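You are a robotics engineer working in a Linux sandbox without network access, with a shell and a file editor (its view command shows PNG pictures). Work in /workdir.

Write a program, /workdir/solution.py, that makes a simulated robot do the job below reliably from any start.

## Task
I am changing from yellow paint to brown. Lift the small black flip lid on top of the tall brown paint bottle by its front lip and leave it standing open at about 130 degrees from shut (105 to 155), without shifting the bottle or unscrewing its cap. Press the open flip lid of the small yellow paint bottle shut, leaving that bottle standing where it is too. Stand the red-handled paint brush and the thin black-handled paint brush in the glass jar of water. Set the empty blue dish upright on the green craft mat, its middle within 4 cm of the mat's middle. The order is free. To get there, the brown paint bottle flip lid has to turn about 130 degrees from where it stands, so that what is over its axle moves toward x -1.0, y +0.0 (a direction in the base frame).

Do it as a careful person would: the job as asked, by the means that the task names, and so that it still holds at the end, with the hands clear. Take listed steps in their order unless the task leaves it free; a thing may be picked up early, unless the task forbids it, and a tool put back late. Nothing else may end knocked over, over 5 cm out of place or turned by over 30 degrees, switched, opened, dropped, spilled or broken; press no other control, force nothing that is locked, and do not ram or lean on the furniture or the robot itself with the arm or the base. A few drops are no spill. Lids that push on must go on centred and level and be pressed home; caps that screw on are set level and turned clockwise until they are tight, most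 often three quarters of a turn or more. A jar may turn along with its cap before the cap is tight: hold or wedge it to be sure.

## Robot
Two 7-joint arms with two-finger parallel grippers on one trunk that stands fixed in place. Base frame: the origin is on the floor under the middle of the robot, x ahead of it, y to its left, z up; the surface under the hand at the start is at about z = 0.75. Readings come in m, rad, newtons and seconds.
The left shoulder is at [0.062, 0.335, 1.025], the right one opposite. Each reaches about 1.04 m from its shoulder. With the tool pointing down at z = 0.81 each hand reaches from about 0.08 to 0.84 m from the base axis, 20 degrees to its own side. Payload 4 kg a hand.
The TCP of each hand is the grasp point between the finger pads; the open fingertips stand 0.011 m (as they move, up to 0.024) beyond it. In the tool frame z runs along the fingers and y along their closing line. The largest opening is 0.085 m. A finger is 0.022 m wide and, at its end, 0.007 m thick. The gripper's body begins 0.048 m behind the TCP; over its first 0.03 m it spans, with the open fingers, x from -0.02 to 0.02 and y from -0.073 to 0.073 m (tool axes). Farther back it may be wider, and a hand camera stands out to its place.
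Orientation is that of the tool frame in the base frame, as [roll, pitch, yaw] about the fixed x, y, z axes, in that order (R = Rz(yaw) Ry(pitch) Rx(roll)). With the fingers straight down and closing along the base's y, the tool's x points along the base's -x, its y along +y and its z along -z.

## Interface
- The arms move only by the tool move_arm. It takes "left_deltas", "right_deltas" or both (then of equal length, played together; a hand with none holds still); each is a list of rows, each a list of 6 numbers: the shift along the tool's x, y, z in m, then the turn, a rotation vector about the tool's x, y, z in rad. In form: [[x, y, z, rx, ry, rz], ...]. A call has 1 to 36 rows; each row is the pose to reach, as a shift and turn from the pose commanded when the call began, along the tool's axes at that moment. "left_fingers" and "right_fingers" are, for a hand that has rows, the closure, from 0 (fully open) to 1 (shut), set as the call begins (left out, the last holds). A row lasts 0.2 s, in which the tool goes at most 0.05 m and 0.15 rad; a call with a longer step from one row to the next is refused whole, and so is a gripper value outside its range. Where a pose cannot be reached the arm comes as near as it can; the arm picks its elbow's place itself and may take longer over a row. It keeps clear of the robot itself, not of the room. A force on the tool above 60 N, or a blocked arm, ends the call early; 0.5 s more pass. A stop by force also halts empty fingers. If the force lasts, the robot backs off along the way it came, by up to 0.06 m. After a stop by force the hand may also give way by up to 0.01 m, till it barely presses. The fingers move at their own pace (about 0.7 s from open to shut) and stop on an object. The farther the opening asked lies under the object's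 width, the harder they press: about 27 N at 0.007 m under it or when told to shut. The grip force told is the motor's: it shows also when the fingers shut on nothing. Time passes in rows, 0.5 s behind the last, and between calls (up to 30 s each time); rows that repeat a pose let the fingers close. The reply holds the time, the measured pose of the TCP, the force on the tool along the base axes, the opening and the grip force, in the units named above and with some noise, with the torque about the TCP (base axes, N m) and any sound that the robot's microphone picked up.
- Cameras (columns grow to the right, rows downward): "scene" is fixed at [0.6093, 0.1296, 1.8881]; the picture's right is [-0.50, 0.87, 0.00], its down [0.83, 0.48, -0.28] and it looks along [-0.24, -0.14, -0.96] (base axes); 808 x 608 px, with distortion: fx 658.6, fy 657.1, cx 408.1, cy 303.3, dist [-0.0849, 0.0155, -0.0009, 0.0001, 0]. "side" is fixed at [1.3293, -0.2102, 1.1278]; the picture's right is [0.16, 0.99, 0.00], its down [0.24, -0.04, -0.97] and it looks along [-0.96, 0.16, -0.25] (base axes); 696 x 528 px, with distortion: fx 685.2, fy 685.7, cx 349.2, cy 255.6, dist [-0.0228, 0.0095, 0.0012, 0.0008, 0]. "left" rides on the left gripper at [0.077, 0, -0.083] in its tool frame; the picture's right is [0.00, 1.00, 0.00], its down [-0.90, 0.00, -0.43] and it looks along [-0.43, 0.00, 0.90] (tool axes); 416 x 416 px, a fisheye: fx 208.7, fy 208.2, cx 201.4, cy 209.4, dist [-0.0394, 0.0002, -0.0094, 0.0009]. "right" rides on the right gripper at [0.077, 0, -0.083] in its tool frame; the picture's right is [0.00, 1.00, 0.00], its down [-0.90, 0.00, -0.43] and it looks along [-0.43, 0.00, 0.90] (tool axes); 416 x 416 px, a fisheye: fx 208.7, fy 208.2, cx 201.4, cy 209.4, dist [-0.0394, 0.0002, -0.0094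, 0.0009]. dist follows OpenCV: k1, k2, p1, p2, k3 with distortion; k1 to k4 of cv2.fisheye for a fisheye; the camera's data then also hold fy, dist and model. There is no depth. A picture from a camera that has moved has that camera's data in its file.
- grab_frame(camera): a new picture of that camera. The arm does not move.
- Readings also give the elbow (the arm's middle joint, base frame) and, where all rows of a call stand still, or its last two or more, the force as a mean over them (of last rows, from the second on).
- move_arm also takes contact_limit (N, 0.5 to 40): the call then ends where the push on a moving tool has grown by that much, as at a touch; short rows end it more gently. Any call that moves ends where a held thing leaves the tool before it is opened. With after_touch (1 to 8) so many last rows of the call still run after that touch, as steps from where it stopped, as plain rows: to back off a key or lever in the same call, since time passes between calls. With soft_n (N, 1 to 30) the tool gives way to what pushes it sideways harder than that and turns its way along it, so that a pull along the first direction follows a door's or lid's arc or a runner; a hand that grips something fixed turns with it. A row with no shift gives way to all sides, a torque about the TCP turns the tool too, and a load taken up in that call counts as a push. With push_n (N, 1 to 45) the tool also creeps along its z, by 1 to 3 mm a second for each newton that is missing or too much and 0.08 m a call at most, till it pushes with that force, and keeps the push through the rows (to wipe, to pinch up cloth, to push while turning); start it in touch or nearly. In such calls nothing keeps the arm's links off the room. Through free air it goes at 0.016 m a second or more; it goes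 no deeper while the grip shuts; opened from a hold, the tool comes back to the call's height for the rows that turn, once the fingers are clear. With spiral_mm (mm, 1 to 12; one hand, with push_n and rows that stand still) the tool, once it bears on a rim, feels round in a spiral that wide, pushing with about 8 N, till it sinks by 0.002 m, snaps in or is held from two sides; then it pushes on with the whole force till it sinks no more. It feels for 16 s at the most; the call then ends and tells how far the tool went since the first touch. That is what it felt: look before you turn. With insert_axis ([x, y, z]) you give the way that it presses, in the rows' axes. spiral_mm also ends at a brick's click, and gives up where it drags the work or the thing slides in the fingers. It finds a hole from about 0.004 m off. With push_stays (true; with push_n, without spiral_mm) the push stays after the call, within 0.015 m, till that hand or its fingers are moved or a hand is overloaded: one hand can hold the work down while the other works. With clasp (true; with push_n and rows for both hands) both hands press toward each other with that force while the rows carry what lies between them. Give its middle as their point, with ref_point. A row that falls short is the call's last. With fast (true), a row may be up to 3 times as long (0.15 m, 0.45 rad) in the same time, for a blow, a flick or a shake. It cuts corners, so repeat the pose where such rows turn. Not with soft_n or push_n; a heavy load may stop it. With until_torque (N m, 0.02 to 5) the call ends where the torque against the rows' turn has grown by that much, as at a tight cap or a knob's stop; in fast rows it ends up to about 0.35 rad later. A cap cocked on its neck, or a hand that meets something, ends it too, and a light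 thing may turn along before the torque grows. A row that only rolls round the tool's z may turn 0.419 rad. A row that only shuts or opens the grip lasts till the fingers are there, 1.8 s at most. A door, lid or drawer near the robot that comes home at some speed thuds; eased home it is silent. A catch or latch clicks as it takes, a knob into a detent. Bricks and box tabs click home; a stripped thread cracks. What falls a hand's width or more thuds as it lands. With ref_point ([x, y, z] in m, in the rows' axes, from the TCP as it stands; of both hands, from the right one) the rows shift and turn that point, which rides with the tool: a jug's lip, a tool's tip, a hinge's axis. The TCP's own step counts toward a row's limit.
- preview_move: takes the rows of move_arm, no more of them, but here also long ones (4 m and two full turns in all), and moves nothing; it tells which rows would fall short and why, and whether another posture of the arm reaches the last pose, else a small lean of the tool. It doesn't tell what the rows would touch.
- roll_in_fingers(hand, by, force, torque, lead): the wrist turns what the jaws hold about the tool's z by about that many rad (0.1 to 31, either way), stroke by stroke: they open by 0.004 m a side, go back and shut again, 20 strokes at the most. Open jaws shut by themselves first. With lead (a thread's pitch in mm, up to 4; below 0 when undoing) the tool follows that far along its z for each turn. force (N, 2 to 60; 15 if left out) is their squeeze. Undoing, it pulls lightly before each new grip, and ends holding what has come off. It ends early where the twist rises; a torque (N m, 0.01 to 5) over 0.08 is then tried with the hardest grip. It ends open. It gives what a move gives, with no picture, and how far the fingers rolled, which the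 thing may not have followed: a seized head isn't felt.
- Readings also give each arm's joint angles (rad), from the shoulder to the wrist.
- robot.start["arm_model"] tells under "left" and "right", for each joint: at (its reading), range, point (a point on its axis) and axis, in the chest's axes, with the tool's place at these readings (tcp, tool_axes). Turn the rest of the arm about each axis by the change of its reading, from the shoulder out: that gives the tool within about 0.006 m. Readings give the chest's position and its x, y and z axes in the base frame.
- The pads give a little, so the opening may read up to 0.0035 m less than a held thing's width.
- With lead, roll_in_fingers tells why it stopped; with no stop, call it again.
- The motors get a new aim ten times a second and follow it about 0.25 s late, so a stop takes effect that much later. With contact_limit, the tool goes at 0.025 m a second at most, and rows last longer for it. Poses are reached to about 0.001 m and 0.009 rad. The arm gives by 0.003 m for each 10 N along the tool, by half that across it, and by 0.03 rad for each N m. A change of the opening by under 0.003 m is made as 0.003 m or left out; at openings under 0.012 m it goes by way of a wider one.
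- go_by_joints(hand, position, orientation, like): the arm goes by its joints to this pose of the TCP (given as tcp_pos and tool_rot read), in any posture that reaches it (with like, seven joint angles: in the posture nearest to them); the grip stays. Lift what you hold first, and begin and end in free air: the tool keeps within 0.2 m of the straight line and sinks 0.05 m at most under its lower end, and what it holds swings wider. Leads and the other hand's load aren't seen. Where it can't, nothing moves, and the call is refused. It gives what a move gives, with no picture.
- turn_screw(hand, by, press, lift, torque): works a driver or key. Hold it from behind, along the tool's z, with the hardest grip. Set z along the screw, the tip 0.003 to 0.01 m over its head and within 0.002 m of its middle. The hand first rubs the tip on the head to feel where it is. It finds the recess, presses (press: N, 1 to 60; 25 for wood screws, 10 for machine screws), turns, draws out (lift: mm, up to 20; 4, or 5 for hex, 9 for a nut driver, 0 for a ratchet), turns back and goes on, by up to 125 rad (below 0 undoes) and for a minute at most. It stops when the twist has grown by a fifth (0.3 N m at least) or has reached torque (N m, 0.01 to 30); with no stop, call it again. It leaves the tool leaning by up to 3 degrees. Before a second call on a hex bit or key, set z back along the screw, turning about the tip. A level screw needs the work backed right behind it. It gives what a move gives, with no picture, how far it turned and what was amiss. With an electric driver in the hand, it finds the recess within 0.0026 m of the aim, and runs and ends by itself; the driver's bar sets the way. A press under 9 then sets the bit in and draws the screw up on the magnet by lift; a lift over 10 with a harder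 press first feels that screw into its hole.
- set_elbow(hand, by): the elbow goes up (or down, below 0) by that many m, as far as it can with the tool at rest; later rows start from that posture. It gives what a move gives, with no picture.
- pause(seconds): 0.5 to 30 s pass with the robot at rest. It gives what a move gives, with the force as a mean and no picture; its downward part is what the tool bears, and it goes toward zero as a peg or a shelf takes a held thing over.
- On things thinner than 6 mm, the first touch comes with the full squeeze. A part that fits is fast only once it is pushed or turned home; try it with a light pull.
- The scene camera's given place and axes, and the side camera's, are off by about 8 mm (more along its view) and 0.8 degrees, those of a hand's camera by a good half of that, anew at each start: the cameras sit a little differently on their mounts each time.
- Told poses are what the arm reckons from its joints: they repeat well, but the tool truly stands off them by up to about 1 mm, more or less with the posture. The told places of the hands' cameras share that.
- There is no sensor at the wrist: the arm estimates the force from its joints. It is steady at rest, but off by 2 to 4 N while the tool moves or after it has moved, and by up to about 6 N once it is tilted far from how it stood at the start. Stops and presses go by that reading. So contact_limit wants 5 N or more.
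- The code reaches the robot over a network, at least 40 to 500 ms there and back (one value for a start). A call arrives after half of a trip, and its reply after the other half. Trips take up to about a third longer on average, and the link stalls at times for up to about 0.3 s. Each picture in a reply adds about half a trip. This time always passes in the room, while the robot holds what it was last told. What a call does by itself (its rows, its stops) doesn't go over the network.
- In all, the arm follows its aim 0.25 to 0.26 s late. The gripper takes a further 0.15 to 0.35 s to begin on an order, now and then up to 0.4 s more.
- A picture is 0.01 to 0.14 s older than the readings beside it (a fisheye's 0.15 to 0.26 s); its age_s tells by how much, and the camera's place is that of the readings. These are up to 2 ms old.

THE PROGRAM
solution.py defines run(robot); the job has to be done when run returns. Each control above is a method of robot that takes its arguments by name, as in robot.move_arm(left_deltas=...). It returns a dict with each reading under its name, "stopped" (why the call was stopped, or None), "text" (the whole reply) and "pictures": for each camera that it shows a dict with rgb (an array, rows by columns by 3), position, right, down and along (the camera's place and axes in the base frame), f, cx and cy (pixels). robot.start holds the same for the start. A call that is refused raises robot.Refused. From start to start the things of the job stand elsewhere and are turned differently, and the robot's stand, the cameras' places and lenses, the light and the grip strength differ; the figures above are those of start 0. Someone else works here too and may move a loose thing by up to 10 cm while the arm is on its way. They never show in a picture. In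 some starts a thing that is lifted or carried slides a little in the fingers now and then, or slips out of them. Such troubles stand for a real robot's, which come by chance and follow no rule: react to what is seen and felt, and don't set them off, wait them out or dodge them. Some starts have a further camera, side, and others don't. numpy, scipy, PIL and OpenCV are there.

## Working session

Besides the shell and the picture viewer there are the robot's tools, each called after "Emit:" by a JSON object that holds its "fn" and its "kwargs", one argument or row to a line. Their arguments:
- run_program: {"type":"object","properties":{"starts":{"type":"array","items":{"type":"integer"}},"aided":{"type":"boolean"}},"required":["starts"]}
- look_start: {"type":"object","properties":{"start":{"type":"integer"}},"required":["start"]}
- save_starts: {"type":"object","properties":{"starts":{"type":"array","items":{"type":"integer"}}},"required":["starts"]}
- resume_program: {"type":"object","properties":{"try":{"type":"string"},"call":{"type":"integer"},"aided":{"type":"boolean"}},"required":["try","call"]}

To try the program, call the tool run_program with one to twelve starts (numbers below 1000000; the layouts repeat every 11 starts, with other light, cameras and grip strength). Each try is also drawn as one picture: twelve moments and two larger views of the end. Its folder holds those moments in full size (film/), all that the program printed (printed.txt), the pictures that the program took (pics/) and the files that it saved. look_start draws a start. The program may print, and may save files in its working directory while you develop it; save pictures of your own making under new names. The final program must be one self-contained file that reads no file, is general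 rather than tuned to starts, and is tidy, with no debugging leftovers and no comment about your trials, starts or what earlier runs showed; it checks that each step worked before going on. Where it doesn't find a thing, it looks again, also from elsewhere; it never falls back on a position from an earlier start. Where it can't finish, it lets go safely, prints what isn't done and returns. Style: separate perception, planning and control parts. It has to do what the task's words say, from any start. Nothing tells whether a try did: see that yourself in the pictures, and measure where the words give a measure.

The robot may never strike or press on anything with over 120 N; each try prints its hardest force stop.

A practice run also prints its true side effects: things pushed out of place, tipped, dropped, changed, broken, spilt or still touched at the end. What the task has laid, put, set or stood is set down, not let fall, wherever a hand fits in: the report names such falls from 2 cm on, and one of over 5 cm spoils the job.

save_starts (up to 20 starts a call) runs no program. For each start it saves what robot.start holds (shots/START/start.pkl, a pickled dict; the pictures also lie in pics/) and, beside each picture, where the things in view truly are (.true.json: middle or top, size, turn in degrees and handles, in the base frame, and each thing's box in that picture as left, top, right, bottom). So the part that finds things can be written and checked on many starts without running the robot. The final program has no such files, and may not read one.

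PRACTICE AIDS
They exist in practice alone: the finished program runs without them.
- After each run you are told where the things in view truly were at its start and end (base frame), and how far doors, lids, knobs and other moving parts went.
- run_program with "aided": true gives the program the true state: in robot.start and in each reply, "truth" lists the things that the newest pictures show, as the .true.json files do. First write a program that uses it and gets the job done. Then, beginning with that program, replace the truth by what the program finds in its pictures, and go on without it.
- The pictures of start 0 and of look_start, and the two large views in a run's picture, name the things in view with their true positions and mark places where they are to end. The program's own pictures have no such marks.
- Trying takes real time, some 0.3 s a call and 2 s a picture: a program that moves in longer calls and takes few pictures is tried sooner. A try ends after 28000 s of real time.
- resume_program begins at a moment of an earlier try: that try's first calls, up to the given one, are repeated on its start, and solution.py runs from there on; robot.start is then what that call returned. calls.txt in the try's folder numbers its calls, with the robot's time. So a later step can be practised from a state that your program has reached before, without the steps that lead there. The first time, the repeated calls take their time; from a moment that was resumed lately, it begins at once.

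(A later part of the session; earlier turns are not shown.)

Emit:
{"fn": "run_program", "kwargs": {
  "starts": [102,104,105,106,107,108,109,110,111,112],
  "aided": true
}}

```text
start 102: the program ran to its end; ended at 47 s after 23 calls; force stops 0; side effects: plaque is still touched; picture: runs/017_start102/film.png
truly, at the start (base frame, m): brown paint bottle flip lid middle [0.637, 0.101, 0.9], turned to -0.0 degrees (shut 0.0, open 165.0); flat paint brush middle [0.664, -0.275, 0.754], turned -180.0 degrees; brush water jar middle [0.546, -0.336, 0.797], turned -179.0 degrees; round paint brush middle [0.779, -0.275, 0.754], turned -179.0 degrees; blue mixing dish middle [0.605, -0.245, 0.764], turned 90.0 degrees; green craft mat middle [0.503, 0.301, 0.751], turned 145.0 degrees; yellow paint bottle flip lid middle [0.503, -0.203, 0.855], turned to 100.0 degrees (shut 0.0, open 165.0); white paint bottle flip lid middle [0.491, -0.245, 0.846], turned to -0.0 degrees (shut 0.0, open 165.0); white paint bottle cap middle [0.49, -0.245, 0.835], turned 75.0 degrees; loaded glue stick middle [0.337, 0.011, 0.881], slid to 0.0 (shut 0.0, open 0.055); yellow paint bottle cap middle [0.52, -0.2, 0.835], turned 100.0 degrees; brown paint bottle cap middle [0.637, 0.101, 0.889], turned 90.0 degrees; white paint bottle middle [0.49, -0.245, 0.794], turned 75.0 degrees; glue gun plug middle [0.412, -0.352, 0.789], turned 90.0 degrees; hot glue gun middle [0.354, -0.006, 0.827], turned 90.0 degrees; yellow paint bottle middle [0.52, -0.2, 0.794], turned 100.0 degrees
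truly, at the end (base frame, m): brown paint bottle flip lid middle [0.637, 0.101, 0.9], turned to -0.0 degrees (shut 0.0, open 165.0); flat paint brush middle [0.663, -0.276, 0.754], turned -180.0 degrees; brush water jar middle [0.546, -0.336, 0.797], turned -179.0 degrees; round paint brush middle [0.779, -0.275, 0.754], turned -179.0 degrees; blue mixing dish middle [0.605, -0.245, 0.764], turned 90.0 degrees; green craft mat middle [0.503, 0.301, 0.751], turned 145.0 degrees; yellow paint bottle flip lid middle [0.503, -0.203, 0.855], turned to 100.0 degrees (shut 0.0, open 165.0); wooden plaque middle [0.726, -0.299, 0.753], turned 95.0 degrees; teal wooden round middle [0.705, -0.43, 0.752], turned 90.0 degrees; wooden bee middle [0.81, -0.31, 0.753], turned 40.0 degrees; wired gingham bow middle [0.807, -0.433, 0.756], turned 95.0 degrees; wooden bee middle [0.825, -0.355, 0.753], turned 120.0 degrees; wooden bee middle [0.835, -0.265, 0.753], turned -170.0 degrees; bare hexagon tag middle [0.735, -0.165, 0.752], turned 70.0 degrees; yellow paint dish middle [0.615, -0.155, 0.764], turned 90.0 degrees; craft heat tool middle [0.589, -0.511, 0.776], turned 82.0 degrees
truly, parts that move: brown paint bottle flip lid turns from 0 (shut) to 165 (open) degrees: -0 at the start, -0 to -0 on the way, -0 at the end; yellow paint bottle flip lid turns from 0 (shut) to 165 (open) degrees: 100 at the start, 100 to 100 on the way, 100 at the end; white paint bottle flip lid turns from 0 (shut) to 165 (open) degrees: -0 at the start, -0 to -0 on the way, -0 at the end; loaded glue stick slides from 0 (shut) to 55 (open) mm: 0 at the start, 0 to 0 on the way, 0 at the end
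take[60,0,20]-0 [61,0,20]-0 [61,0,20]-0 [61,1,20]-1 [61,0,19]-0 [61,0,20]+0 [60,0,20]-0 [61,0,20]-0 [60,0,20]-1 [61,0,20]-1 [61,0,19]-0 [61,1,20]-1 [60,0,20]-0

start 104: the program ran to its end; ended at 17 s after 10 calls; force stops 0; side effects: none; picture: runs/017_start104/film.png
truly, at the start (base frame, m): brown paint bottle flip lid middle [0.588, 0.1, 0.9], turned to -0.0 degrees (shut 0.0, open 165.0); flat paint brush middle [0.614, -0.275, 0.754], turned -180.0 degrees; brush water jar middle [0.518, -0.336, 0.797], turned -178.0 degrees; round paint brush middle [0.729, -0.275, 0.754], turned -179.0 degrees; blue mixing dish middle [0.555, -0.245, 0.764], turned 90.0 degrees; green craft mat middle [0.454, 0.3, 0.751], turned 145.0 degrees; yellow paint bottle flip lid middle [0.453, -0.203, 0.855], turned to 100.0 degrees (shut 0.0, open 165.0); white paint bottle flip lid middle [0.44, -0.245, 0.846], turned to -0.0 degrees (shut 0.0, open 165.0); white paint bottle cap middle [0.44, -0.245, 0.835], turned 75.0 degrees; loaded glue stick middle [0.287, 0.011, 0.881], slid to 0.0 (shut 0.0, open 0.055); yellow paint bottle cap middle [0.47, -0.2, 0.835], turned 100.0 degrees; white paint bottle middle [0.44, -0.245, 0.794], turned 75.0 degrees; yellow paint bottle middle [0.47, -0.2, 0.794], turned 100.0 degrees; hot glue gun middle [0.304, -0.006, 0.827], turned 90.0 degrees; brown paint bottle cap middle [0.587, 0.1, 0.889], turned 90.0 degrees; glue gun plug middle [0.361, -0.352, 0.789], turned 90.0 degrees
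truly, at the end (base frame, m): brown paint bottle flip lid middle [0.588, 0.1, 0.9], turned to -0.0 degrees (shut 0.0, open 165.0); flat paint brush middle [0.616, -0.284, 0.754], turned 180.0 degrees; brush water jar middle [0.518, -0.336, 0.797], turned -178.0 degrees; round paint brush middle [0.729, -0.275, 0.754], turned -179.0 degrees; blue mixing dish middle [0.555, -0.245, 0.764], turned 90.0 degrees; green craft mat middle [0.454, 0.3, 0.751], turned 145.0 degrees; yellow paint bottle flip lid middle [0.453, -0.203, 0.855], turned to 100.0 degrees (shut 0.0, open 165.0); wooden plaque middle [0.676, -0.3, 0.753], turned 94.0 degrees; teal wooden round middle [0.655, -0.43, 0.752], turned 90.0 degrees; wooden bee middle [0.76, -0.31, 0.753], turned 40.0 degrees; wired gingham bow middle [0.757, -0.433, 0.756], turned 95.0 degrees; wooden bee middle [0.775, -0.355, 0.753], turned 120.0 degrees; craft heat tool middle [0.538, -0.511, 0.776], turned 82.0 degrees; white paint bottle cap middle [0.44, -0.245, 0.835], turned 75.0 degrees; white paint bottle flip lid middle [0.44, -0.245, 0.846], turned to -0.0 degrees (shut 0.0, open 165.0); yellow paint bottle cap middle [0.47, -0.2, 0.835], turned 100.0 degrees
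truly, parts that move: brown paint bottle flip lid turns from 0 (shut) to 165 (open) degrees: -0 at the start, -0 to -0 on the way, -0 at the end; yellow paint bottle flip lid turns from 0 (shut) to 165 (open) degrees: 100 at the start, 100 to 100 on the way, 100 at the end; white paint bottle flip lid turns from 0 (shut) to 165 (open) degrees: -0 at the start, -0 to -0 on the way, -0 at the end; loaded glue stick slides from 0 (shut) to 55 (open) mm: 0 at the start, 0 to 0 on the way, 0 at the end
take[61,0,20]+0 [52,-5,67]-2 FAULT what the hand held has slipped z0.83

start 105: the program ran to its end; ended at 42 s after 23 calls; force stops 0; side effects: none; picture: runs/017_start105/film.png
truly, at the start (base frame, m): brown paint bottle flip lid middle [0.638, 0.1, 0.9], turned to -0.0 degrees (shut 0.0, open 165.0); flat paint brush middle [0.664, -0.275, 0.754], turned -180.0 degrees; brush water jar middle [0.525, -0.335, 0.797], turned 90.0 degrees; round paint brush middle [0.779, -0.275, 0.754], turned -179.0 degrees; blue mixing dish middle [0.605, -0.245, 0.764], turned 90.0 degrees; green craft mat middle [0.504, 0.3, 0.751], turned 145.0 degrees; yellow paint bottle flip lid middle [0.503, -0.203, 0.855], turned to 100.0 degrees (shut 0.0, open 165.0); white paint bottle flip lid middle [0.49, -0.245, 0.846], turned to -0.0 degrees (shut 0.0, open 165.0); white paint bottle cap middle [0.49, -0.245, 0.835], turned 75.0 degrees; yellow paint bottle cap middle [0.52, -0.2, 0.835], turned 100.0 degrees; loaded glue stick middle [0.337, 0.011, 0.881], slid to 0.0 (shut 0.0, open 0.055); white paint bottle middle [0.49, -0.245, 0.794], turned 75.0 degrees; glue gun plug middle [0.411, -0.352, 0.789], turned 90.0 degrees; yellow paint bottle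 middle [0.52, -0.2, 0.794], turned 100.0 degrees; hot glue gun middle [0.354, -0.006, 0.827], turned 90.0 degrees; glue gun trigger middle [0.351, -0.004, 0.806], turned to -0.0 degrees (shut 0.0, open 20.0)
truly, at the end (base frame, m): brown paint bottle flip lid middle [0.638, 0.1, 0.9], turned to -0.0 degrees (shut 0.0, open 165.0); flat paint brush middle [0.663, -0.275, 0.754], turned -180.0 degrees; brush water jar middle [0.525, -0.335, 0.797], turned 90.0 degrees; round paint brush middle [0.779, -0.275, 0.754], turned -179.0 degrees; blue mixing dish middle [0.605, -0.245, 0.764], turned 90.0 degrees; green craft mat middle [0.504, 0.3, 0.751], turned 145.0 degrees; yellow paint bottle flip lid middle [0.503, -0.203, 0.855], turned to 100.0 degrees (shut 0.0, open 165.0); wooden plaque middle [0.726, -0.3, 0.753], turned 95.0 degrees; teal wooden round middle [0.705, -0.43, 0.752], turned 90.0 degrees; wooden bee middle [0.81, -0.31, 0.753], turned 40.0 degrees; wired gingham bow middle [0.807, -0.433, 0.756], turned 95.0 degrees; wooden bee middle [0.825, -0.355, 0.753], turned 120.0 degrees; bare hexagon tag middle [0.735, -0.165, 0.752], turned 70.0 degrees; wooden bee middle [0.835, -0.265, 0.753], turned -170.0 degrees; yellow paint dish middle [0.615, -0.155, 0.764], turned 90.0 degrees; craft heat tool middle [0.588, -0.511, 0.776], turned 82.0 degrees
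truly, parts that move: brown paint bottle flip lid turns from 0 (shut) to 165 (open) degrees: -0 at the start, -0 to -0 on the way, -0 at the end; yellow paint bottle flip lid turns from 0 (shut) to 165 (open) degrees: 100 at the start, 100 to 100 on the way, 100 at the end; white paint bottle flip lid turns from 0 (shut) to 165 (open) degrees: -0 at the start, -0 to -0 on the way, -0 at the end; loaded glue stick slides from 0 (shut) to 55 (open) mm: 0 at the start, 0 to 0 on the way, 0 at the end; glue gun trigger turns from 0 (shut) to 20 (open) degrees: -0 at the start, -0 to -0 on the way, -0 at the end; heat tool switch slides from 0 (shut) to 6 (open) mm: 0 at the start, 0 to 0 on the way, 0 at the end
take[61,0,21]+0 [61,0,20]+0 [61,0,20]-0 [61,0,21]+0 [61,0,20]-0 [61,0,20]+0 [61,0,21]+0 [61,0,20]-0 [61,0,20]+0 [61,0,20]+0 [61,0,21]-0 [61,-1,21]+0 [60,0,20]-0

start 106: the program ran to its end; ended at 41 s after 23 calls; force stops 0; side effects: plaque is still touched; picture: runs/017_start106/film.png
truly, at the start (base frame, m): brown paint bottle flip lid middle [0.537, 0.151, 0.9], turned to -0.0 degrees (shut 0.0, open 165.0); flat paint brush middle [0.564, -0.225, 0.754], turned -180.0 degrees; brush water jar middle [0.425, -0.285, 0.797], turned 90.0 degrees; round paint brush middle [0.679, -0.225, 0.754], turned -179.0 degrees; blue mixing dish middle [0.505, -0.195, 0.764], turned 90.0 degrees; green craft mat middle [0.403, 0.351, 0.751], turned 145.0 degrees; yellow paint bottle flip lid middle [0.403, -0.153, 0.855], turned to 100.0 degrees (shut 0.0, open 165.0); brown paint bottle cap middle [0.537, 0.151, 0.889], turned 90.0 degrees; white paint bottle flip lid middle [0.391, -0.195, 0.846], turned to -0.0 degrees (shut 0.0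, open 165.0); white paint bottle cap middle [0.39, -0.195, 0.835], turned 75.0 degrees; yellow paint bottle cap middle [0.42, -0.15, 0.835], turned 100.0 degrees; brown paint bottle middle [0.537, 0.151, 0.821], turned 90.0 degrees; decoupage glue bottle flip lid middle [0.596, 0.16, 0.842], turned to -0.0 degrees (shut 0.0, open 165.0); decoupage glue bottle cap middle [0.595, 0.16, 0.832], turned 98.0 degrees; loaded glue stick middle [0.237, 0.061, 0.881], slid to 0.0 (shut 0.0, open 0.055); white paint bottle middle [0.39, -0.195, 0.794], turned 75.0 degrees
truly, at the end (base frame, m): brown paint bottle flip lid middle [0.537, 0.151, 0.9], turned to -0.0 degrees (shut 0.0, open 165.0); flat paint brush middle [0.563, -0.225, 0.754], turned 180.0 degrees; brush water jar middle [0.425, -0.285, 0.797], turned 90.0 degrees; round paint brush middle [0.679, -0.225, 0.754], turned -179.0 degrees; blue mixing dish middle [0.505, -0.195, 0.764], turned 90.0 degrees; green craft mat middle [0.403, 0.351, 0.751], turned 145.0 degrees; yellow paint bottle flip lid middle [0.403, -0.153, 0.855], turned to 100.0 degrees (shut 0.0, open 165.0); wooden plaque middle [0.626, -0.25, 0.753], turned 94.0 degrees; teal wooden round middle [0.605, -0.38, 0.752], turned 90.0 degrees; wooden bee middle [0.71, -0.26, 0.753], turned 40.0 degrees; wired gingham bow middle [0.707, -0.383, 0.756], turned 95.0 degrees; wooden bee middle [0.725, -0.305, 0.753], turned 120.0 degrees; craft heat tool middle [0.489, -0.461, 0.776], turned 82.0 degrees; wooden bee middle [0.735, -0.215, 0.753], turned -170.0 degrees; bare hexagon tag middle [0.635, -0.115, 0.752], turned 70.0 degrees; yellow paint dish middle [0.515, -0.105, 0.764], turned 90.0 degrees
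truly, parts that move: brown paint bottle flip lid turns from 0 (shut) to 165 (open) degrees: -0 at the start, -0 to -0 on the way, -0 at the end; yellow paint bottle flip lid turns from 0 (shut) to 165 (open) degrees: 100 at the start, 100 to 100 on the way, 100 at the end; white paint bottle flip lid turns from 0 (shut) to 165 (open) degrees: -0 at the start, -0 to -0 on the way, -0 at the end; decoupage glue bottle flip lid turns from 0 (shut) to 165 (open) degrees: -0 at the start, -0 to -0 on the way, -0 at the end; loaded glue stick slides from 0 (shut) to 55 (open) mm: 0 at the start, 0 to 0 on the way, 0 at the end
take[61,0,20]-0 [61,0,20]-1 [62,0,20]-1 [61,0,20]-1 [63,0,21]-0 [63,0,21]-1 [61,0,20]-1 [61,-1,20]-0 [61,0,20]-1 [62,0,21]-1 [63,1,22]-0 [62,0,21]-1 [62,0,20]-1

start 107: the program ran to its end; ended at 53 s after 23 calls; force stops 0; side effects: plaque is still touched; picture: runs/017_start107/film.png
truly, at the start (base frame, m): brown paint bottle flip lid middle [0.587, 0.051, 0.9], turned to -0.0 degrees (shut 0.0, open 165.0); flat paint brush middle [0.614, -0.325, 0.754], turned -180.0 degrees; brush water jar middle [0.475, -0.385, 0.797], turned 90.0 degrees; round paint brush middle [0.729, -0.325, 0.754], turned -179.0 degrees; blue mixing dish middle [0.555, -0.295, 0.764], turned 90.0 degrees; green craft mat middle [0.453, 0.251, 0.751], turned 145.0 degrees; yellow paint bottle flip lid middle [0.453, -0.253, 0.855], turned to 100.0 degrees (shut 0.0, open 165.0); white paint bottle flip lid middle [0.441, -0.295, 0.846], turned to -0.0 degrees (shut 0.0, open 165.0); white paint bottle cap middle [0.44, -0.295, 0.835], turned 75.0 degrees; yellow paint bottle cap middle [0.47, -0.25, 0.835], turned 100.0 degrees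; glue gun plug middle [0.362, -0.402, 0.789], turned 90.0 degrees; white paint bottle middle [0.44, -0.295, 0.794], turned 75.0 degrees; yellow paint bottle middle [0.47, -0.25, 0.794], turned 100.0 degrees; heat tool plug middle [0.362, -0.498, 0.789], turned 90.0 degrees; craft heat tool middle [0.539, -0.561, 0.776], turned 82.0 degrees; yellow paint dish middle [0.565, -0.205, 0.764], turned 90.0 degrees
truly, at the end (base frame, m): brown paint bottle flip lid middle [0.587, 0.051, 0.9], turned to -0.0 degrees (shut 0.0, open 165.0); flat paint brush middle [0.614, -0.319, 0.754], turned -180.0 degrees; brush water jar middle [0.475, -0.385, 0.797], turned 90.0 degrees; round paint brush middle [0.729, -0.325, 0.754], turned -179.0 degrees; blue mixing dish middle [0.555, -0.295, 0.764], turned 90.0 degrees; green craft mat middle [0.453, 0.251, 0.751], turned 145.0 degrees; yellow paint bottle flip lid middle [0.453, -0.253, 0.855], turned to 100.0 degrees (shut 0.0, open 165.0); wooden plaque middle [0.677, -0.349, 0.753], turned 95.0 degrees; teal wooden round middle [0.655, -0.48, 0.752], turned 90.0 degrees; wooden bee middle [0.76, -0.36, 0.753], turned 40.0 degrees; wired gingham bow middle [0.757, -0.483, 0.756], turned 95.0 degrees; wooden bee middle [0.775, -0.405, 0.753], turned 120.0 degrees; wooden bee middle [0.785, -0.315, 0.753], turned -170.0 degrees; bare hexagon tag middle [0.685, -0.215, 0.752], turned 70.0 degrees; yellow paint dish middle [0.565, -0.205, 0.764], turned 90.0 degrees; craft heat tool middle [0.539, -0.561, 0.776], turned 82.0 degrees
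truly, parts that move: brown paint bottle flip lid turns from 0 (shut) to 165 (open) degrees: -0 at the start, -0 to -0 on the way, -0 at the end; yellow paint bottle flip lid turns from 0 (shut) to 165 (open) degrees: 100 at the start, 100 to 100 on the way, 100 at the end; white paint bottle flip lid turns from 0 (shut) to 165 (open) degrees: -0 at the start, -0 to -0 on the way, -0 at the end
take[62,0,20]-0 [62,0,20]-0 [63,0,21]+1 [64,0,21]+1 [65,0,22]+2 [66,0,22]+2 [65,0,22]+2 [65,0,23]+2 [65,0,22]+2 [66,0,23]+2 [65,-1,22]+2 [65,-1,22]+2 [65,-1,23]+2

start 108: the program ran to its end; ended at 17 s after 9 calls; force stops 0; side effects: none; picture: runs/017_start108/film.png
truly, at the start (base frame, m): brown paint bottle flip lid middle [0.588, 0.15, 0.9], turned to -0.0 degrees (shut 0.0, open 165.0); flat paint brush middle [0.614, -0.225, 0.754], turned -180.0 degrees; brush water jar middle [0.475, -0.285, 0.797], turned 90.0 degrees; round paint brush middle [0.729, -0.225, 0.754], turned -179.0 degrees; blue mixing dish middle [0.555, -0.195, 0.764], turned 90.0 degrees; green craft mat middle [0.454, 0.35, 0.751], turned 145.0 degrees; yellow paint bottle flip lid middle [0.453, -0.153, 0.855], turned to 100.0 degrees (shut 0.0, open 165.0); white paint bottle flip lid middle [0.44, -0.195, 0.846], turned to -0.0 degrees (shut 0.0, open 165.0); white paint bottle cap middle [0.44, -0.195, 0.835], turned 75.0 degrees; yellow paint bottle cap middle [0.47, -0.15, 0.835], turned 100.0 degrees; white paint bottle middle [0.44, -0.195, 0.794], turned 75.0 degrees; yellow paint bottle middle [0.47, -0.15, 0.794], turned 100.0 degrees; loaded glue stick middle [0.287, 0.061, 0.881], slid to 0.0 (shut 0.0, open 0.055); glue gun plug middle [0.361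, -0.302, 0.789], turned 90.0 degrees; yellow paint dish middle [0.565, -0.105, 0.764], turned 90.0 degrees; heat tool plug middle [0.361, -0.398, 0.789], turned 90.0 degrees
truly, at the end (base frame, m): brown paint bottle flip lid middle [0.588, 0.15, 0.9], turned to -0.0 degrees (shut 0.0, open 165.0); flat paint brush middle [0.611, -0.225, 0.754], turned -178.0 degrees; brush water jar middle [0.475, -0.285, 0.797], turned 90.0 degrees; round paint brush middle [0.729, -0.225, 0.754], turned -179.0 degrees; blue mixing dish middle [0.555, -0.195, 0.764], turned 90.0 degrees; green craft mat middle [0.454, 0.35, 0.751], turned 145.0 degrees; yellow paint bottle flip lid middle [0.453, -0.153, 0.855], turned to 100.0 degrees (shut 0.0, open 165.0); wooden plaque middle [0.676, -0.25, 0.753], turned 94.0 degrees; teal wooden round middle [0.655, -0.38, 0.752], turned 90.0 degrees; wooden bee middle [0.76, -0.26, 0.753], turned 40.0 degrees; wired gingham bow middle [0.757, -0.383, 0.756], turned 95.0 degrees; wooden bee middle [0.775, -0.305, 0.753], turned 120.0 degrees; wooden bee middle [0.785, -0.215, 0.753], turned -170.0 degrees; bare hexagon tag middle [0.685, -0.115, 0.752], turned 70.0 degrees; yellow paint dish middle [0.565, -0.105, 0.764], turned 90.0 degrees; craft heat tool middle [0.538, -0.461, 0.776], turned 82.0 degrees
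truly, parts that move: brown paint bottle flip lid turns from 0 (shut) to 165 (open) degrees: -0 at the start, -0 to -0 on the way, -0 at the end; yellow paint bottle flip lid turns from 0 (shut) to 165 (open) degrees: 100 at the start, 100 to 100 on the way, 100 at the end; white paint bottle flip lid turns from 0 (shut) to 165 (open) degrees: -0 at the start, -0 to -0 on the way, -0 at the end; loaded glue stick slides from 0 (shut) to 55 (open) mm: 0 at the start, 0 to 0 on the way, 0 at the end
FAULT the fingers came to 0.000 m, w z0.78

start 109: the program ran to its end; ended at 16 s after 9 calls; force stops 0; side effects: none; picture: runs/017_start109/film.png
truly, at the start (base frame, m): brown paint bottle flip lid middle [0.537, 0.101, 0.9], turned to -0.0 degrees (shut 0.0, open 165.0); flat paint brush middle [0.564, -0.275, 0.754], turned -180.0 degrees; brush water jar middle [0.425, -0.335, 0.797], turned 90.0 degrees; round paint brush middle [0.679, -0.275, 0.754], turned -179.0 degrees; blue mixing dish middle [0.505, -0.245, 0.764], turned 90.0 degrees; green craft mat middle [0.403, 0.301, 0.751], turned 145.0 degrees; yellow paint bottle flip lid middle [0.403, -0.203, 0.855], turned to 100.0 degrees (shut 0.0, open 165.0); white paint bottle flip lid middle [0.391, -0.245, 0.846], turned to -0.0 degrees (shut 0.0, open 165.0); white paint bottle cap middle [0.39, -0.245, 0.835], turned 75.0 degrees; yellow paint bottle cap middle [0.42, -0.2, 0.835], turned 100.0 degrees; brown paint bottle cap middle [0.537, 0.101, 0.889], turned 90.0 degrees; white paint bottle middle [0.39, -0.245, 0.794], turned 75.0 degrees; yellow paint bottle middle [0.42, -0.2, 0.794], turned 100.0 degrees; glue gun plug middle [0.312, -0.352, 0.789], turned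 90.0 degrees; yellow paint dish middle [0.515, -0.155, 0.764], turned 90.0 degrees; decoupage glue bottle flip lid middle [0.596, 0.11, 0.842], turned to -0.0 degrees (shut 0.0, open 165.0)
truly, at the end (base frame, m): brown paint bottle flip lid middle [0.537, 0.101, 0.9], turned to -0.0 degrees (shut 0.0, open 165.0); flat paint brush middle [0.563, -0.282, 0.755], turned -180.0 degrees; brush water jar middle [0.425, -0.335, 0.797], turned 90.0 degrees; round paint brush middle [0.679, -0.275, 0.754], turned -179.0 degrees; blue mixing dish middle [0.505, -0.245, 0.764], turned 90.0 degrees; green craft mat middle [0.403, 0.301, 0.751], turned 145.0 degrees; yellow paint bottle flip lid middle [0.403, -0.203, 0.855], turned to 100.0 degrees (shut 0.0, open 165.0); wooden plaque middle [0.626, -0.3, 0.753], turned 94.0 degrees; teal wooden round middle [0.605, -0.43, 0.752], turned 90.0 degrees; wooden bee middle [0.71, -0.31, 0.753], turned 40.0 degrees; wired gingham bow middle [0.707, -0.433, 0.756], turned 95.0 degrees; wooden bee middle [0.725, -0.355, 0.753], turned 120.0 degrees; craft heat tool middle [0.489, -0.511, 0.776], turned 82.0 degrees; white paint bottle cap middle [0.39, -0.245, 0.835], turned 75.0 degrees; white paint bottle flip lid middle [0.391, -0.245, 0.846], turned to -0.0 degrees (shut 0.0, open 165.0); yellow paint dish middle [0.515, -0.155, 0.764], turned 90.0 degrees
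truly, parts that move: brown paint bottle flip lid turns from 0 (shut) to 165 (open) degrees: -0 at the start, -0 to -0 on the way, -0 at the end; yellow paint bottle flip lid turns from 0 (shut) to 165 (open) degrees: 100 at the start, 100 to 100 on the way, 100 at the end; white paint bottle flip lid turns from 0 (shut) to 165 (open) degrees: -0 at the start, -0 to -0 on the way, -0 at the end; decoupage glue bottle flip lid turns from 0 (shut) to 165 (open) degrees: -0 at the start, -0 to -0 on the way, -0 at the end
take[61,0,20]+0 FAULT what the hand held has slipped z0.82

start 110: the program ran to its end; ended at 53 s after 23 calls; force stops 0; side effects: plaque is still touched; picture: runs/017_start110/film.png
truly, at the start (base frame, m): brown paint bottle flip lid middle [0.537, 0.101, 0.9], turned to -0.0 degrees (shut 0.0, open 165.0); flat paint brush middle [0.564, -0.275, 0.754], turned -180.0 degrees; brush water jar middle [0.41, -0.329, 0.797], turned 6.0 degrees; round paint brush middle [0.679, -0.275, 0.754], turned -179.0 degrees; blue mixing dish middle [0.505, -0.245, 0.764], turned 90.0 degrees; green craft mat middle [0.403, 0.301, 0.751], turned 145.0 degrees; yellow paint bottle flip lid middle [0.403, -0.203, 0.855], turned to 100.0 degrees (shut 0.0, open 165.0); brown paint bottle cap middle [0.537, 0.101, 0.889], turned 90.0 degrees; white paint bottle flip lid middle [0.391, -0.245, 0.846], turned to -0.0 degrees (shut 0.0, open 165.0); decoupage glue bottle flip lid middle [0.596, 0.11, 0.842], turned to -0.0 degrees (shut 0.0, open 165.0); brown paint bottle middle [0.537, 0.101, 0.821], turned 90.0 degrees; decoupage glue bottle cap middle [0.595, 0.11, 0.832], turned 98.0 degrees; white paint bottle cap middle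 [0.39, -0.245, 0.835], turned 75.0 degrees; yellow paint bottle cap middle [0.42, -0.2, 0.835], turned 100.0 degrees; loaded glue stick middle [0.237, 0.011, 0.881], slid to 0.0 (shut 0.0, open 0.055); decoupage glue bottle middle [0.595, 0.11, 0.793], turned 98.0 degrees
truly, at the end (base frame, m): brown paint bottle flip lid middle [0.537, 0.101, 0.9], turned to -0.0 degrees (shut 0.0, open 165.0); flat paint brush middle [0.564, -0.27, 0.754], turned -180.0 degrees; brush water jar middle [0.41, -0.329, 0.797], turned 6.0 degrees; round paint brush middle [0.679, -0.275, 0.754], turned -179.0 degrees; blue mixing dish middle [0.505, -0.245, 0.764], turned 90.0 degrees; green craft mat middle [0.403, 0.301, 0.751], turned 145.0 degrees; yellow paint bottle flip lid middle [0.403, -0.203, 0.855], turned to 100.0 degrees (shut 0.0, open 165.0); wooden plaque middle [0.626, -0.299, 0.753], turned 95.0 degrees; teal wooden round middle [0.605, -0.43, 0.752], turned 90.0 degrees; wooden bee middle [0.71, -0.31, 0.753], turned 40.0 degrees; wired gingham bow middle [0.707, -0.433, 0.756], turned 95.0 degrees; wooden bee middle [0.725, -0.355, 0.753], turned 120.0 degrees; wooden bee middle [0.735, -0.265, 0.753], turned -170.0 degrees; bare hexagon tag middle [0.635, -0.165, 0.752], turned 70.0 degrees; yellow paint dish middle [0.515, -0.155, 0.764], turned 90.0 degrees; craft heat tool middle [0.489, -0.511, 0.776], turned 82.0 degrees
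truly, parts that move: brown paint bottle flip lid turns from 0 (shut) to 165 (open) degrees: -0 at the start, -0 to -0 on the way, -0 at the end; yellow paint bottle flip lid turns from 0 (shut) to 165 (open) degrees: 100 at the start, 100 to 100 on the way, 100 at the end; white paint bottle flip lid turns from 0 (shut) to 165 (open) degrees: -0 at the start, -0 to -0 on the way, -0 at the end; decoupage glue bottle flip lid turns from 0 (shut) to 165 (open) degrees: -0 at the start, -0 to -0 on the way, -0 at the end; loaded glue stick slides from 0 (shut) to 55 (open) mm: 0 at the start, 0 to 0 on the way, 0 at the end
take[62,0,20]-0 [62,0,19]-0 [64,0,21]+1 [64,0,22]+2 [65,0,23]+2 [65,0,22]+2 [65,0,22]+2 [65,0,23]+2 [64,0,23]+2 [65,1,22]+2 [64,0,22]+2 [65,0,22]+2 [66,0,23]+3

start 111: the program ran to its end; ended at 56 s after 23 calls; force stops 0; side effects: plaque is still touched; picture: runs/017_start111/film.png
truly, at the start (base frame, m): brown paint bottle flip lid middle [0.538, 0.05, 0.9], turned to -0.0 degrees (shut 0.0, open 165.0); flat paint brush middle [0.564, -0.325, 0.754], turned -180.0 degrees; brush water jar middle [0.415, -0.373, 0.797], turned -82.0 degrees; round paint brush middle [0.679, -0.325, 0.754], turned -179.0 degrees; blue mixing dish middle [0.505, -0.295, 0.764], turned 90.0 degrees; green craft mat middle [0.404, 0.25, 0.751], turned 145.0 degrees; yellow paint bottle flip lid middle [0.403, -0.253, 0.855], turned to 100.0 degrees (shut 0.0, open 165.0); white paint bottle flip lid middle [0.39, -0.295, 0.846], turned to -0.0 degrees (shut 0.0, open 165.0); white paint bottle cap middle [0.39, -0.295, 0.835], turned 75.0 degrees; yellow paint bottle cap middle [0.42, -0.25, 0.835], turned 100.0 degrees;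 brown paint bottle cap middle [0.537, 0.05, 0.889], turned 90.0 degrees; white paint bottle middle [0.39, -0.295, 0.794], turned 75.0 degrees; yellow paint bottle middle [0.42, -0.25, 0.794], turned 100.0 degrees; glue gun plug middle [0.311, -0.402, 0.789], turned 90.0 degrees; yellow paint dish middle [0.515, -0.205, 0.764], turned 90.0 degrees; wooden plaque middle [0.625, -0.35, 0.753], turned 94.0 degrees
truly, at the end (base frame, m): brown paint bottle flip lid middle [0.538, 0.05, 0.9], turned to -0.0 degrees (shut 0.0, open 165.0); flat paint brush middle [0.565, -0.324, 0.754], turned -180.0 degrees; brush water jar middle [0.415, -0.373, 0.797], turned -82.0 degrees; round paint brush middle [0.679, -0.325, 0.754], turned -178.0 degrees; blue mixing dish middle [0.505, -0.295, 0.764], turned 90.0 degrees; green craft mat middle [0.404, 0.25, 0.751], turned 145.0 degrees; yellow paint bottle flip lid middle [0.403, -0.253, 0.855], turned to 100.0 degrees (shut 0.0, open 165.0); wooden plaque middle [0.628, -0.35, 0.753], turned 95.0 degrees; teal wooden round middle [0.605, -0.48, 0.752], turned 90.0 degrees; wooden bee middle [0.71, -0.36, 0.753], turned 40.0 degrees; wired gingham bow middle [0.707, -0.483, 0.756], turned 95.0 degrees; wooden bee middle [0.725, -0.405, 0.753], turned 120.0 degrees; wooden bee middle [0.735, -0.315, 0.753], turned -170.0 degrees; bare hexagon tag middle [0.635, -0.215, 0.752], turned 70.0 degrees; yellow paint dish middle [0.515, -0.205, 0.764], turned 90.0 degrees; craft heat tool middle [0.488, -0.561, 0.776], turned 82.0 degrees
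truly, parts that move: brown paint bottle flip lid turns from 0 (shut) to 165 (open) degrees: -0 at the start, -0 to -0 on the way, -0 at the end; yellow paint bottle flip lid turns from 0 (shut) to 165 (open) degrees: 100 at the start, 100 to 100 on the way, 100 at the end; white paint bottle flip lid turns from 0 (shut) to 165 (open) degrees: -0 at the start, -0 to -0 on the way, -0 at the end; heat tool switch slides from 0 (shut) to 6 (open) mm: 0 at the start, 0 to 0 on the way, 0 at the end
take[62,0,21]+0 [62,0,20]+0 [62,0,20]+0 [62,1,20]+0 [62,0,20]-0 [62,0,19]-0 [61,0,20]+0 [62,0,20]+0 [62,1,20]+0 [61,1,21]+0 [62,0,20]-0 [62,0,20]-0 [62,0,20]-1

start 112: the program ran to its end; ended at 44 s after 23 calls; force stops 0; side effects: plaque is still touched; picture: runs/017_start112/film.png
truly, at the start (base frame, m): brown paint bottle flip lid middle [0.587, 0.101, 0.9], turned to -0.0 degrees (shut 0.0, open 165.0); flat paint brush middle [0.614, -0.275, 0.754], turned -180.0 degrees; brush water jar middle [0.461, -0.338, 0.797], turned 0.0 degrees; round paint brush middle [0.729, -0.275, 0.754], turned -179.0 degrees; blue mixing dish middle [0.555, -0.245, 0.764], turned 90.0 degrees; green craft mat middle [0.453, 0.301, 0.751], turned 145.0 degrees; yellow paint bottle flip lid middle [0.453, -0.203, 0.855], turned to 100.0 degrees (shut 0.0, open 165.0); white paint bottle flip lid middle [0.441, -0.245, 0.846], turned to -0.0 degrees (shut 0.0, open 165.0); white paint bottle cap middle [0.44, -0.245, 0.835], turned 75.0 degrees; brown paint bottle cap middle [0.587, 0.101, 0.889], turned 90.0 degrees; yellow paint bottle cap middle [0.47, -0.2, 0.835], turned 100.0 degrees; glue gun plug middle [0.362, -0.352, 0.789], turned 90.0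 degrees; loaded glue stick middle [0.287, 0.011, 0.881], slid to 0.0 (shut 0.0, open 0.055); white paint bottle middle [0.44, -0.245, 0.794], turned 75.0 degrees; yellow paint bottle middle [0.47, -0.2, 0.794], turned 100.0 degrees; heat tool plug middle [0.362, -0.448, 0.789], turned 90.0 degrees
truly, at the end (base frame, m): brown paint bottle flip lid middle [0.587, 0.101, 0.9], turned to -0.0 degrees (shut 0.0, open 165.0); flat paint brush middle [0.613, -0.273, 0.754], turned -180.0 degrees; brush water jar middle [0.461, -0.338, 0.797], turned 0.0 degrees; round paint brush middle [0.729, -0.275, 0.754], turned -179.0 degrees; blue mixing dish middle [0.555, -0.245, 0.764], turned 90.0 degrees; green craft mat middle [0.453, 0.301, 0.751], turned 145.0 degrees; yellow paint bottle flip lid middle [0.453, -0.203, 0.855], turned to 100.0 degrees (shut 0.0, open 165.0); wooden plaque middle [0.677, -0.3, 0.753], turned 94.0 degrees; teal wooden round middle [0.655, -0.43, 0.752], turned 90.0 degrees; wooden bee middle [0.76, -0.31, 0.753], turned 40.0 degrees; wired gingham bow middle [0.757, -0.433, 0.756], turned 95.0 degrees; wooden bee middle [0.775, -0.355, 0.753], turned 120.0 degrees; bare hexagon tag middle [0.685, -0.165, 0.752], turned 70.0 degrees; yellow paint dish middle [0.565, -0.155, 0.764], turned 90.0 degrees; wooden bee middle [0.785, -0.265, 0.753], turned -170.0 degrees; craft heat tool middle [0.539, -0.511, 0.776], turned 82.0 degrees
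truly, parts that move: brown paint bottle flip lid turns from 0 (shut) to 165 (open) degrees: -0 at the start, -0 to -0 on the way, -0 at the end; yellow paint bottle flip lid turns from 0 (shut) to 165 (open) degrees: 100 at the start, 100 to 100 on the way, 100 at the end; white paint bottle flip lid turns from 0 (shut) to 165 (open) degrees: -0 at the start, -0 to -0 on the way, -0 at the end; loaded glue stick slides from 0 (shut) to 55 (open) mm: 0 at the start, 0 to 0 on the way, 0 at the end
take[61,0,21]+0 [61,0,21]-0 [61,0,20]-1 [61,-1,20]-1 [63,-1,21]+1 [64,0,20]+0 [63,0,21]+0 [63,-1,21]+1 [63,-1,21]-0 [63,0,21]+0 [63,0,21]+1 [64,0,21]+0 [63,-1,21]-0
```

```bash
cd /workdir; grep -v "TRUE\|HELD" runs/016_start103/log.txt | grep -B9 -A22 "REFUSED" | grep -v "look_from\|>find>" | cut -c1-190 | head -40
```

```text
123 t278 r move shut_lid>feel [ 0.4695 -0.152   0.8825] F[-2.3 -0.3  1.3] w0.0 
124 t281 r move shut_lid>feel [ 0.4691 -0.1515  0.8721] F[-1.9  0.5  4.1] w0.0 
125 t282 r move shut_lid>feel [ 0.4695 -0.1511  0.8719] F[-2.6 -1.3  8.2] w0.0 
126 t283 r move shut_lid>steadied>withdraw>move [ 0.4687 -0.1509  0.9196] F[-2.1 -0.1  1.9] w0.0 
127 t285 r move shut_lid>steadied>withdraw>rise>move [ 0.4696 -0.151   1.0011] F[-1.8  0.1  0.1] w0.0 
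128 t285 l move shut_lid>steadied>lean [ 0.4696 -0.1473  0.8172] F[0.9 1.2 4.9] w0.0336 
129 t287 l move shut_lid>steadied>release>grip [ 0.4695 -0.1473  0.8172] F[0.5 1.2 4.3] w0.0521 
130 t288 l move withdraw>withdraw>move [ 0.4724 -0.0979  0.8278] F[0.5 1.6 2.3] w0.0521 
131 t290 l move withdraw>withdraw>rise>move [ 0.4725 -0.0971  1.028 ] F[2.1 0.8 3.8] w0.0521 
!!! Trying to shut the yellow bottle's lid: go_by_joints was refused: it found no way there; nothing moved
   # find yellow bottle {'foot': array([ 0.4677, -0.15  ,  0.7501]), 'front': 0.0, 'swing': 0.0} (0s)
   # lid_swing yellow bottle 1 front 5 [ 0.4699 -0.1517  0.7568] (1s)
   # find mat {'foot': array([0.454 , 0.351 , 0.7501])} (0s)
```

```bash
cd /workdir; grep -v "TRUE\|HELD" runs/016_start103/log.txt | awk '$1+0>=62 && $1+0<=137 || /^!!!/ || /#/' | sed -n '1,90p' | grep -v "move yellow_is\|black\|brush\|dish\|mat \|brown\|jar" | cut -c1-170 | head -64; grep "TRUE" runs/016_start103/log.txt | grep "yello~lid" | head -8 | cut -c1-150
```

```text
   # find yellow bottle {'foot': array([ 0.468 , -0.15  ,  0.7501]), 'front': 0.0, 'swing': 0.0} (0s)
   # lid_swing yellow bottle 99 front 10 [ 0.4694 -0.1507  0.7518] (1s)
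   # plan right cost 0.000 z0 [ 0.  0. -1.] end [ 0.47  -0.151  0.864] z [ 0.  0. -1.] (0s)
   # plan left cost 0.003 z0 [-0.04 -0.98 -0.21] end [ 0.47  -0.146  0.81 ] z [-0.04 -0.98 -0.21] (0s)
64 t135 r move shut_lid>steadied>park>travel>rise>move [ 0.5141 -0.1727  1.0015] F[-1.6 -0.2 -0.5] w0.0853 
65 t139 r go_b shut_lid>steadied>park>travel>swing [ 0.2495 -0.6198  1.0805] F[-1.9  0.   1.5] w0.0853 
66 t141 l move shut_lid>steadied>begin>grip [0.2501 0.6199 1.0804] F[1.3 0.2 1.7] w0.0525 
67 t149 l go_b shut_lid>steadied>begin>travel>swing [ 0.473  -0.0674  1.028 ] F[ 3.1 -0.4  3.7] w0.0525 
68 t149 l prev shut_lid>steadied>begin>travel>reaches [ 0.473  -0.0674  1.028 ] F[ 3.1 -0.4  3.7] w0.0525 
69 t151 l move shut_lid>steadied>begin>travel>move [ 0.4729 -0.0692  0.8264] F[0.3 2.5 3. ] w0.0525 
70 t154 r move shut_lid>steadied>begin>grip [ 0.2499 -0.6197  1.0804] F[-1.  -0.1  2.4] w0.0 
71 t163 r go_b shut_lid>steadied>begin>travel>swing [ 0.4298 -0.1574  1.0008] F[-2.1  0.2  1.4] w0.0 
72 t163 r prev shut_lid>steadied>begin>travel>reaches [ 0.4298 -0.1574  1.0008] F[-2.1  0.2  1.4] w0.0 
73 t164 r move shut_lid>steadied>begin>travel>move [ 0.43   -0.1573  0.947 ] F[-2.4  0.2  1.4] w0.0 
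78 t171 l move shut_lid>steadied>move [ 0.4687 -0.146   0.81  ] F[0.2 2.1 3.6] w0.0525 
79 t172 l move shut_lid>steadied>take>grip [ 0.4687 -0.1457  0.8102] F[0.2 2.1 3.7] w0.0336 
80 t173 l move shut_lid>steadied>lean [ 0.4688 -0.1458  0.8101] F[-0.7  3.5  8.2] w0.0336 
81 t176 r move shut_lid>move [ 0.4297 -0.1572  0.8861] F[-2.4  0.1  2.3] w0.0 
82 t182 r move shut_lid>feel [ 0.4698 -0.1506  0.8769] F[-2.5  0.3  1.5] w0.0 
83 t184 r move shut_lid>feel [ 0.4702 -0.1504  0.8719] F[-1.8 -0.7  3.5] w0.0 ['heard: click', "stopped in row 11 (right hand): the force on the tool changed by as much a
84 t186 r move shut_lid>steadied>withdraw>move [ 0.4699 -0.1508  0.9217] F[-1.3 -0.4  2. ] w0.0 
85 t187 r move shut_lid>steadied>withdraw>rise>move [ 0.4701 -0.1509  1.0019] F[-1.5 -0.6  1. ] w0.0 
86 t188 l move shut_lid>steadied>lean [ 0.4696 -0.1458  0.8132] F[2.4 1.6 1.6] w0.0336 
87 t189 l move shut_lid>steadied>release>grip [ 0.4696 -0.1459  0.8134] F[2.5 1.6 2.3] w0.0521 
88 t190 l move withdraw>withdraw>move [ 0.472  -0.097   0.8235] F[ 0.2 -1.2  1.9] w0.0521 
89 t192 l move withdraw>withdraw>rise>move [ 0.4717 -0.0964  1.0289] F[0.5 0.1 2.7] w0.0521 
90 t202 l go_b yellow_is_shut>lid_swing>find>park>travel>swing [0.2495 0.6197 1.08  ] F[ 0.9 -2.6  3.9] w0.0521 
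92 t213 r go_b yellow_is_shut>lid_swing>find>travel>swing [ 0.4434 -0.2829  1.0015] F[-1.5  0.6  2.7] w0.0853 
   # find yellow bottle {'foot': array([ 0.4674, -0.1507,  0.7501]), 'front': 0.0, 'swing': 0.0} (0s)
   # lid_swing yellow bottle 192 front 129 [ 0.4697 -0.152   0.7585] (1s)
   # plan right cost 0.004 z0 [ 0.  0. -1.] end [ 0.469 -0.151  0.87 ] z [ 0.  0. -1.] (0s)
   # plan left cost 0.014 z0 [-0.05 -0.98 -0.21] end [ 0.47  -0.147  0.817] z [-0.05 -0.98 -0.21] (0s)
105 t226 r move shut_lid>steadied>park>travel>rise>move [ 0.5129 -0.1724  1.0012] F[-2.2  0.6  1.1] w0.0853 
106 t230 r go_b shut_lid>steadied>park>travel>swing [ 0.2491 -0.62    1.0807] F[-1.6  0.5  2.2] w0.0853 
107 t240 l go_b shut_lid>steadied>begin>travel>swing [ 0.4733 -0.0686  1.0281] F[4.2 0.5 3.4] w0.0521 
108 t240 l prev shut_lid>steadied>begin>travel>reaches [ 0.4733 -0.0686  1.0281] F[4.2 0.5 3.4] w0.0521 
109 t242 l move shut_lid>steadied>begin>travel>move [ 0.4735 -0.0695  0.833 ] F[1.9 0.  4.4] w0.0521 
110 t245 r move shut_lid>steadied>begin>grip [ 0.2494 -0.6201  1.0803] F[-1.6  0.4  1.1] w0.0 
111 t257 r go_b shut_lid>steadied>begin>travel>swing [ 0.5037 -0.1933  1.0006] F[-2.2 -0.1  2.3] w0.0 
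112 t257 r prev shut_lid>steadied>begin>travel>reaches [ 0.5037 -0.1933  1.0006] F[-2.2 -0.1  2.3] w0.0 
113 t258 r move shut_lid>steadied>begin>travel>move [ 0.5041 -0.1935  0.9246] F[-1.5  1.1  2.3] w0.0 
118 t265 l move shut_lid>steadied>move [ 0.4702 -0.147   0.8171] F[0.9 1.3 4. ] w0.0521 
119 t266 l move shut_lid>steadied>take>grip [ 0.47   -0.147   0.8172] F[1.1 1.1 4. ] w0.0336 
120 t267 l move shut_lid>steadied>lean [ 0.47   -0.1472  0.8172] F[0.3 2.1 8.3] w0.0336 
121 t270 r move shut_lid>move [ 0.5031 -0.1937  0.8634] F[-0.5 -0.1  1.6] w0.0 
122 t276 r move shut_lid>feel [ 0.476  -0.1593  0.8938] F[-1.2 -0.2  1.6] w0.0 
123 t278 r move shut_lid>feel [ 0.4695 -0.152   0.8825] F[-2.3 -0.3  1.3] w0.0 
124 t281 r move shut_lid>feel [ 0.4691 -0.1515  0.8721] F[-1.9  0.5  4.1] w0.0 
125 t282 r move shut_lid>feel [ 0.4695 -0.1511  0.8719] F[-2.6 -1.3  8.2] w0.0 
126 t283 r move shut_lid>steadied>withdraw>move [ 0.4687 -0.1509  0.9196] F[-2.1 -0.1  1.9] w0.0 
127 t285 r move shut_lid>steadied>withdraw>rise>move [ 0.4696 -0.151   1.0011] F[-1.8  0.1  0.1] w0.0 
128 t285 l move shut_lid>steadied>lean [ 0.4696 -0.1473  0.8172] F[0.9 1.2 4.9] w0.0336 
129 t287 l move shut_lid>steadied>release>grip [ 0.4695 -0.1473  0.8172] F[0.5 1.2 4.3] w0.0521 
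130 t288 l move withdraw>withdraw>move [ 0.4724 -0.0979  0.8278] F[0.5 1.6 2.3] w0.0521 
131 t290 l move withdraw>withdraw>rise>move [ 0.4725 -0.0971  1.028 ] F[2.1 0.8 3.8] w0.0521 
132 left go_by_joints yellow_is_shut>lid_swing>find>park>travel>swing REFUSED go_by_joints was refused: it found no way there; nothing moved
133 left go_by_joints yellow_is_shut>lid_swing>find>park>travel>swing REFUSED go_by_joints was refused: it found no way there; nothing moved
!!! Trying to shut the yellow bottle's lid: go_by_joints was refused: it found no way there; nothing moved
134 t303 l go_b yellow_is_shut>lid_swing>find>park>travel>swing [0.2501 0.62   1.0803] F[1.1 0.2 1.7] w0.0521 
136 t318 r go_b yellow_is_shut>lid_swing>find>travel>swing [ 0.443  -0.284   1.0014] F[-0.9  0.   1.6] w0.0853 
   # find yellow bottle {'foot': array([ 0.4677, -0.15  ,  0.7501]), 'front': 0.0, 'swing': 0.0} (0s)
   # lid_swing yellow bottle 1 front 5 [ 0.4699 -0.1517  0.7568] (1s)
   # plan left cost 0.014 z0 [ 0.22  0.13 -0.97] end [0.438 0.342 0.848] z [ 0.22  0.13 -0.97] (5s)
   # plan left cost 0.000 z0 [-0.01 -1.   -0.  ] end [0.599 0.248 0.989] z [-0.01 -1.   -0.  ] (0s)
      TRUE yello~lid [0.451, -0.153, 0.855] 100.0; yello~tle [0.468, -0.15, 0.795] 0; yello~cap [0.468, -0.15, 0.835] 0
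      TRUE yello~lid [0.468, -0.151, 0.849] 14.8
      TRUE yello~lid [0.469, -0.15, 0.846] -0.0; yello~tle [0.469, -0.15, 0.795] 0; yello~cap [0.469, -0.15, 0.835] 0
      TRUE yello~lid [0.469, -0.15, 0.848] -0.0; yello~tle [0.469, -0.15, 0.797] 0; yello~cap [0.469, -0.15, 0.838] 0
      TRUE yello~lid [0.469, -0.15, 0.846] -0.0; yello~cap [0.469, -0.15, 0.835] 0; yello~tle [0.469, -0.15, 0.794] 0
      TRUE yello~lid [0.47, -0.15, 0.846] -0.0; yello~cap [0.47, -0.151, 0.835] 1; yello~tle [0.469, -0.15, 0.795] 1
      TRUE yello~lid [0.47, -0.151, 0.846] -0.0; yello~tle [0.469, -0.151, 0.795] 1
      TRUE yello~lid [0.471, -0.151, 0.846] -0.0; yello~cap [0.47, -0.151, 0.835] 1
```

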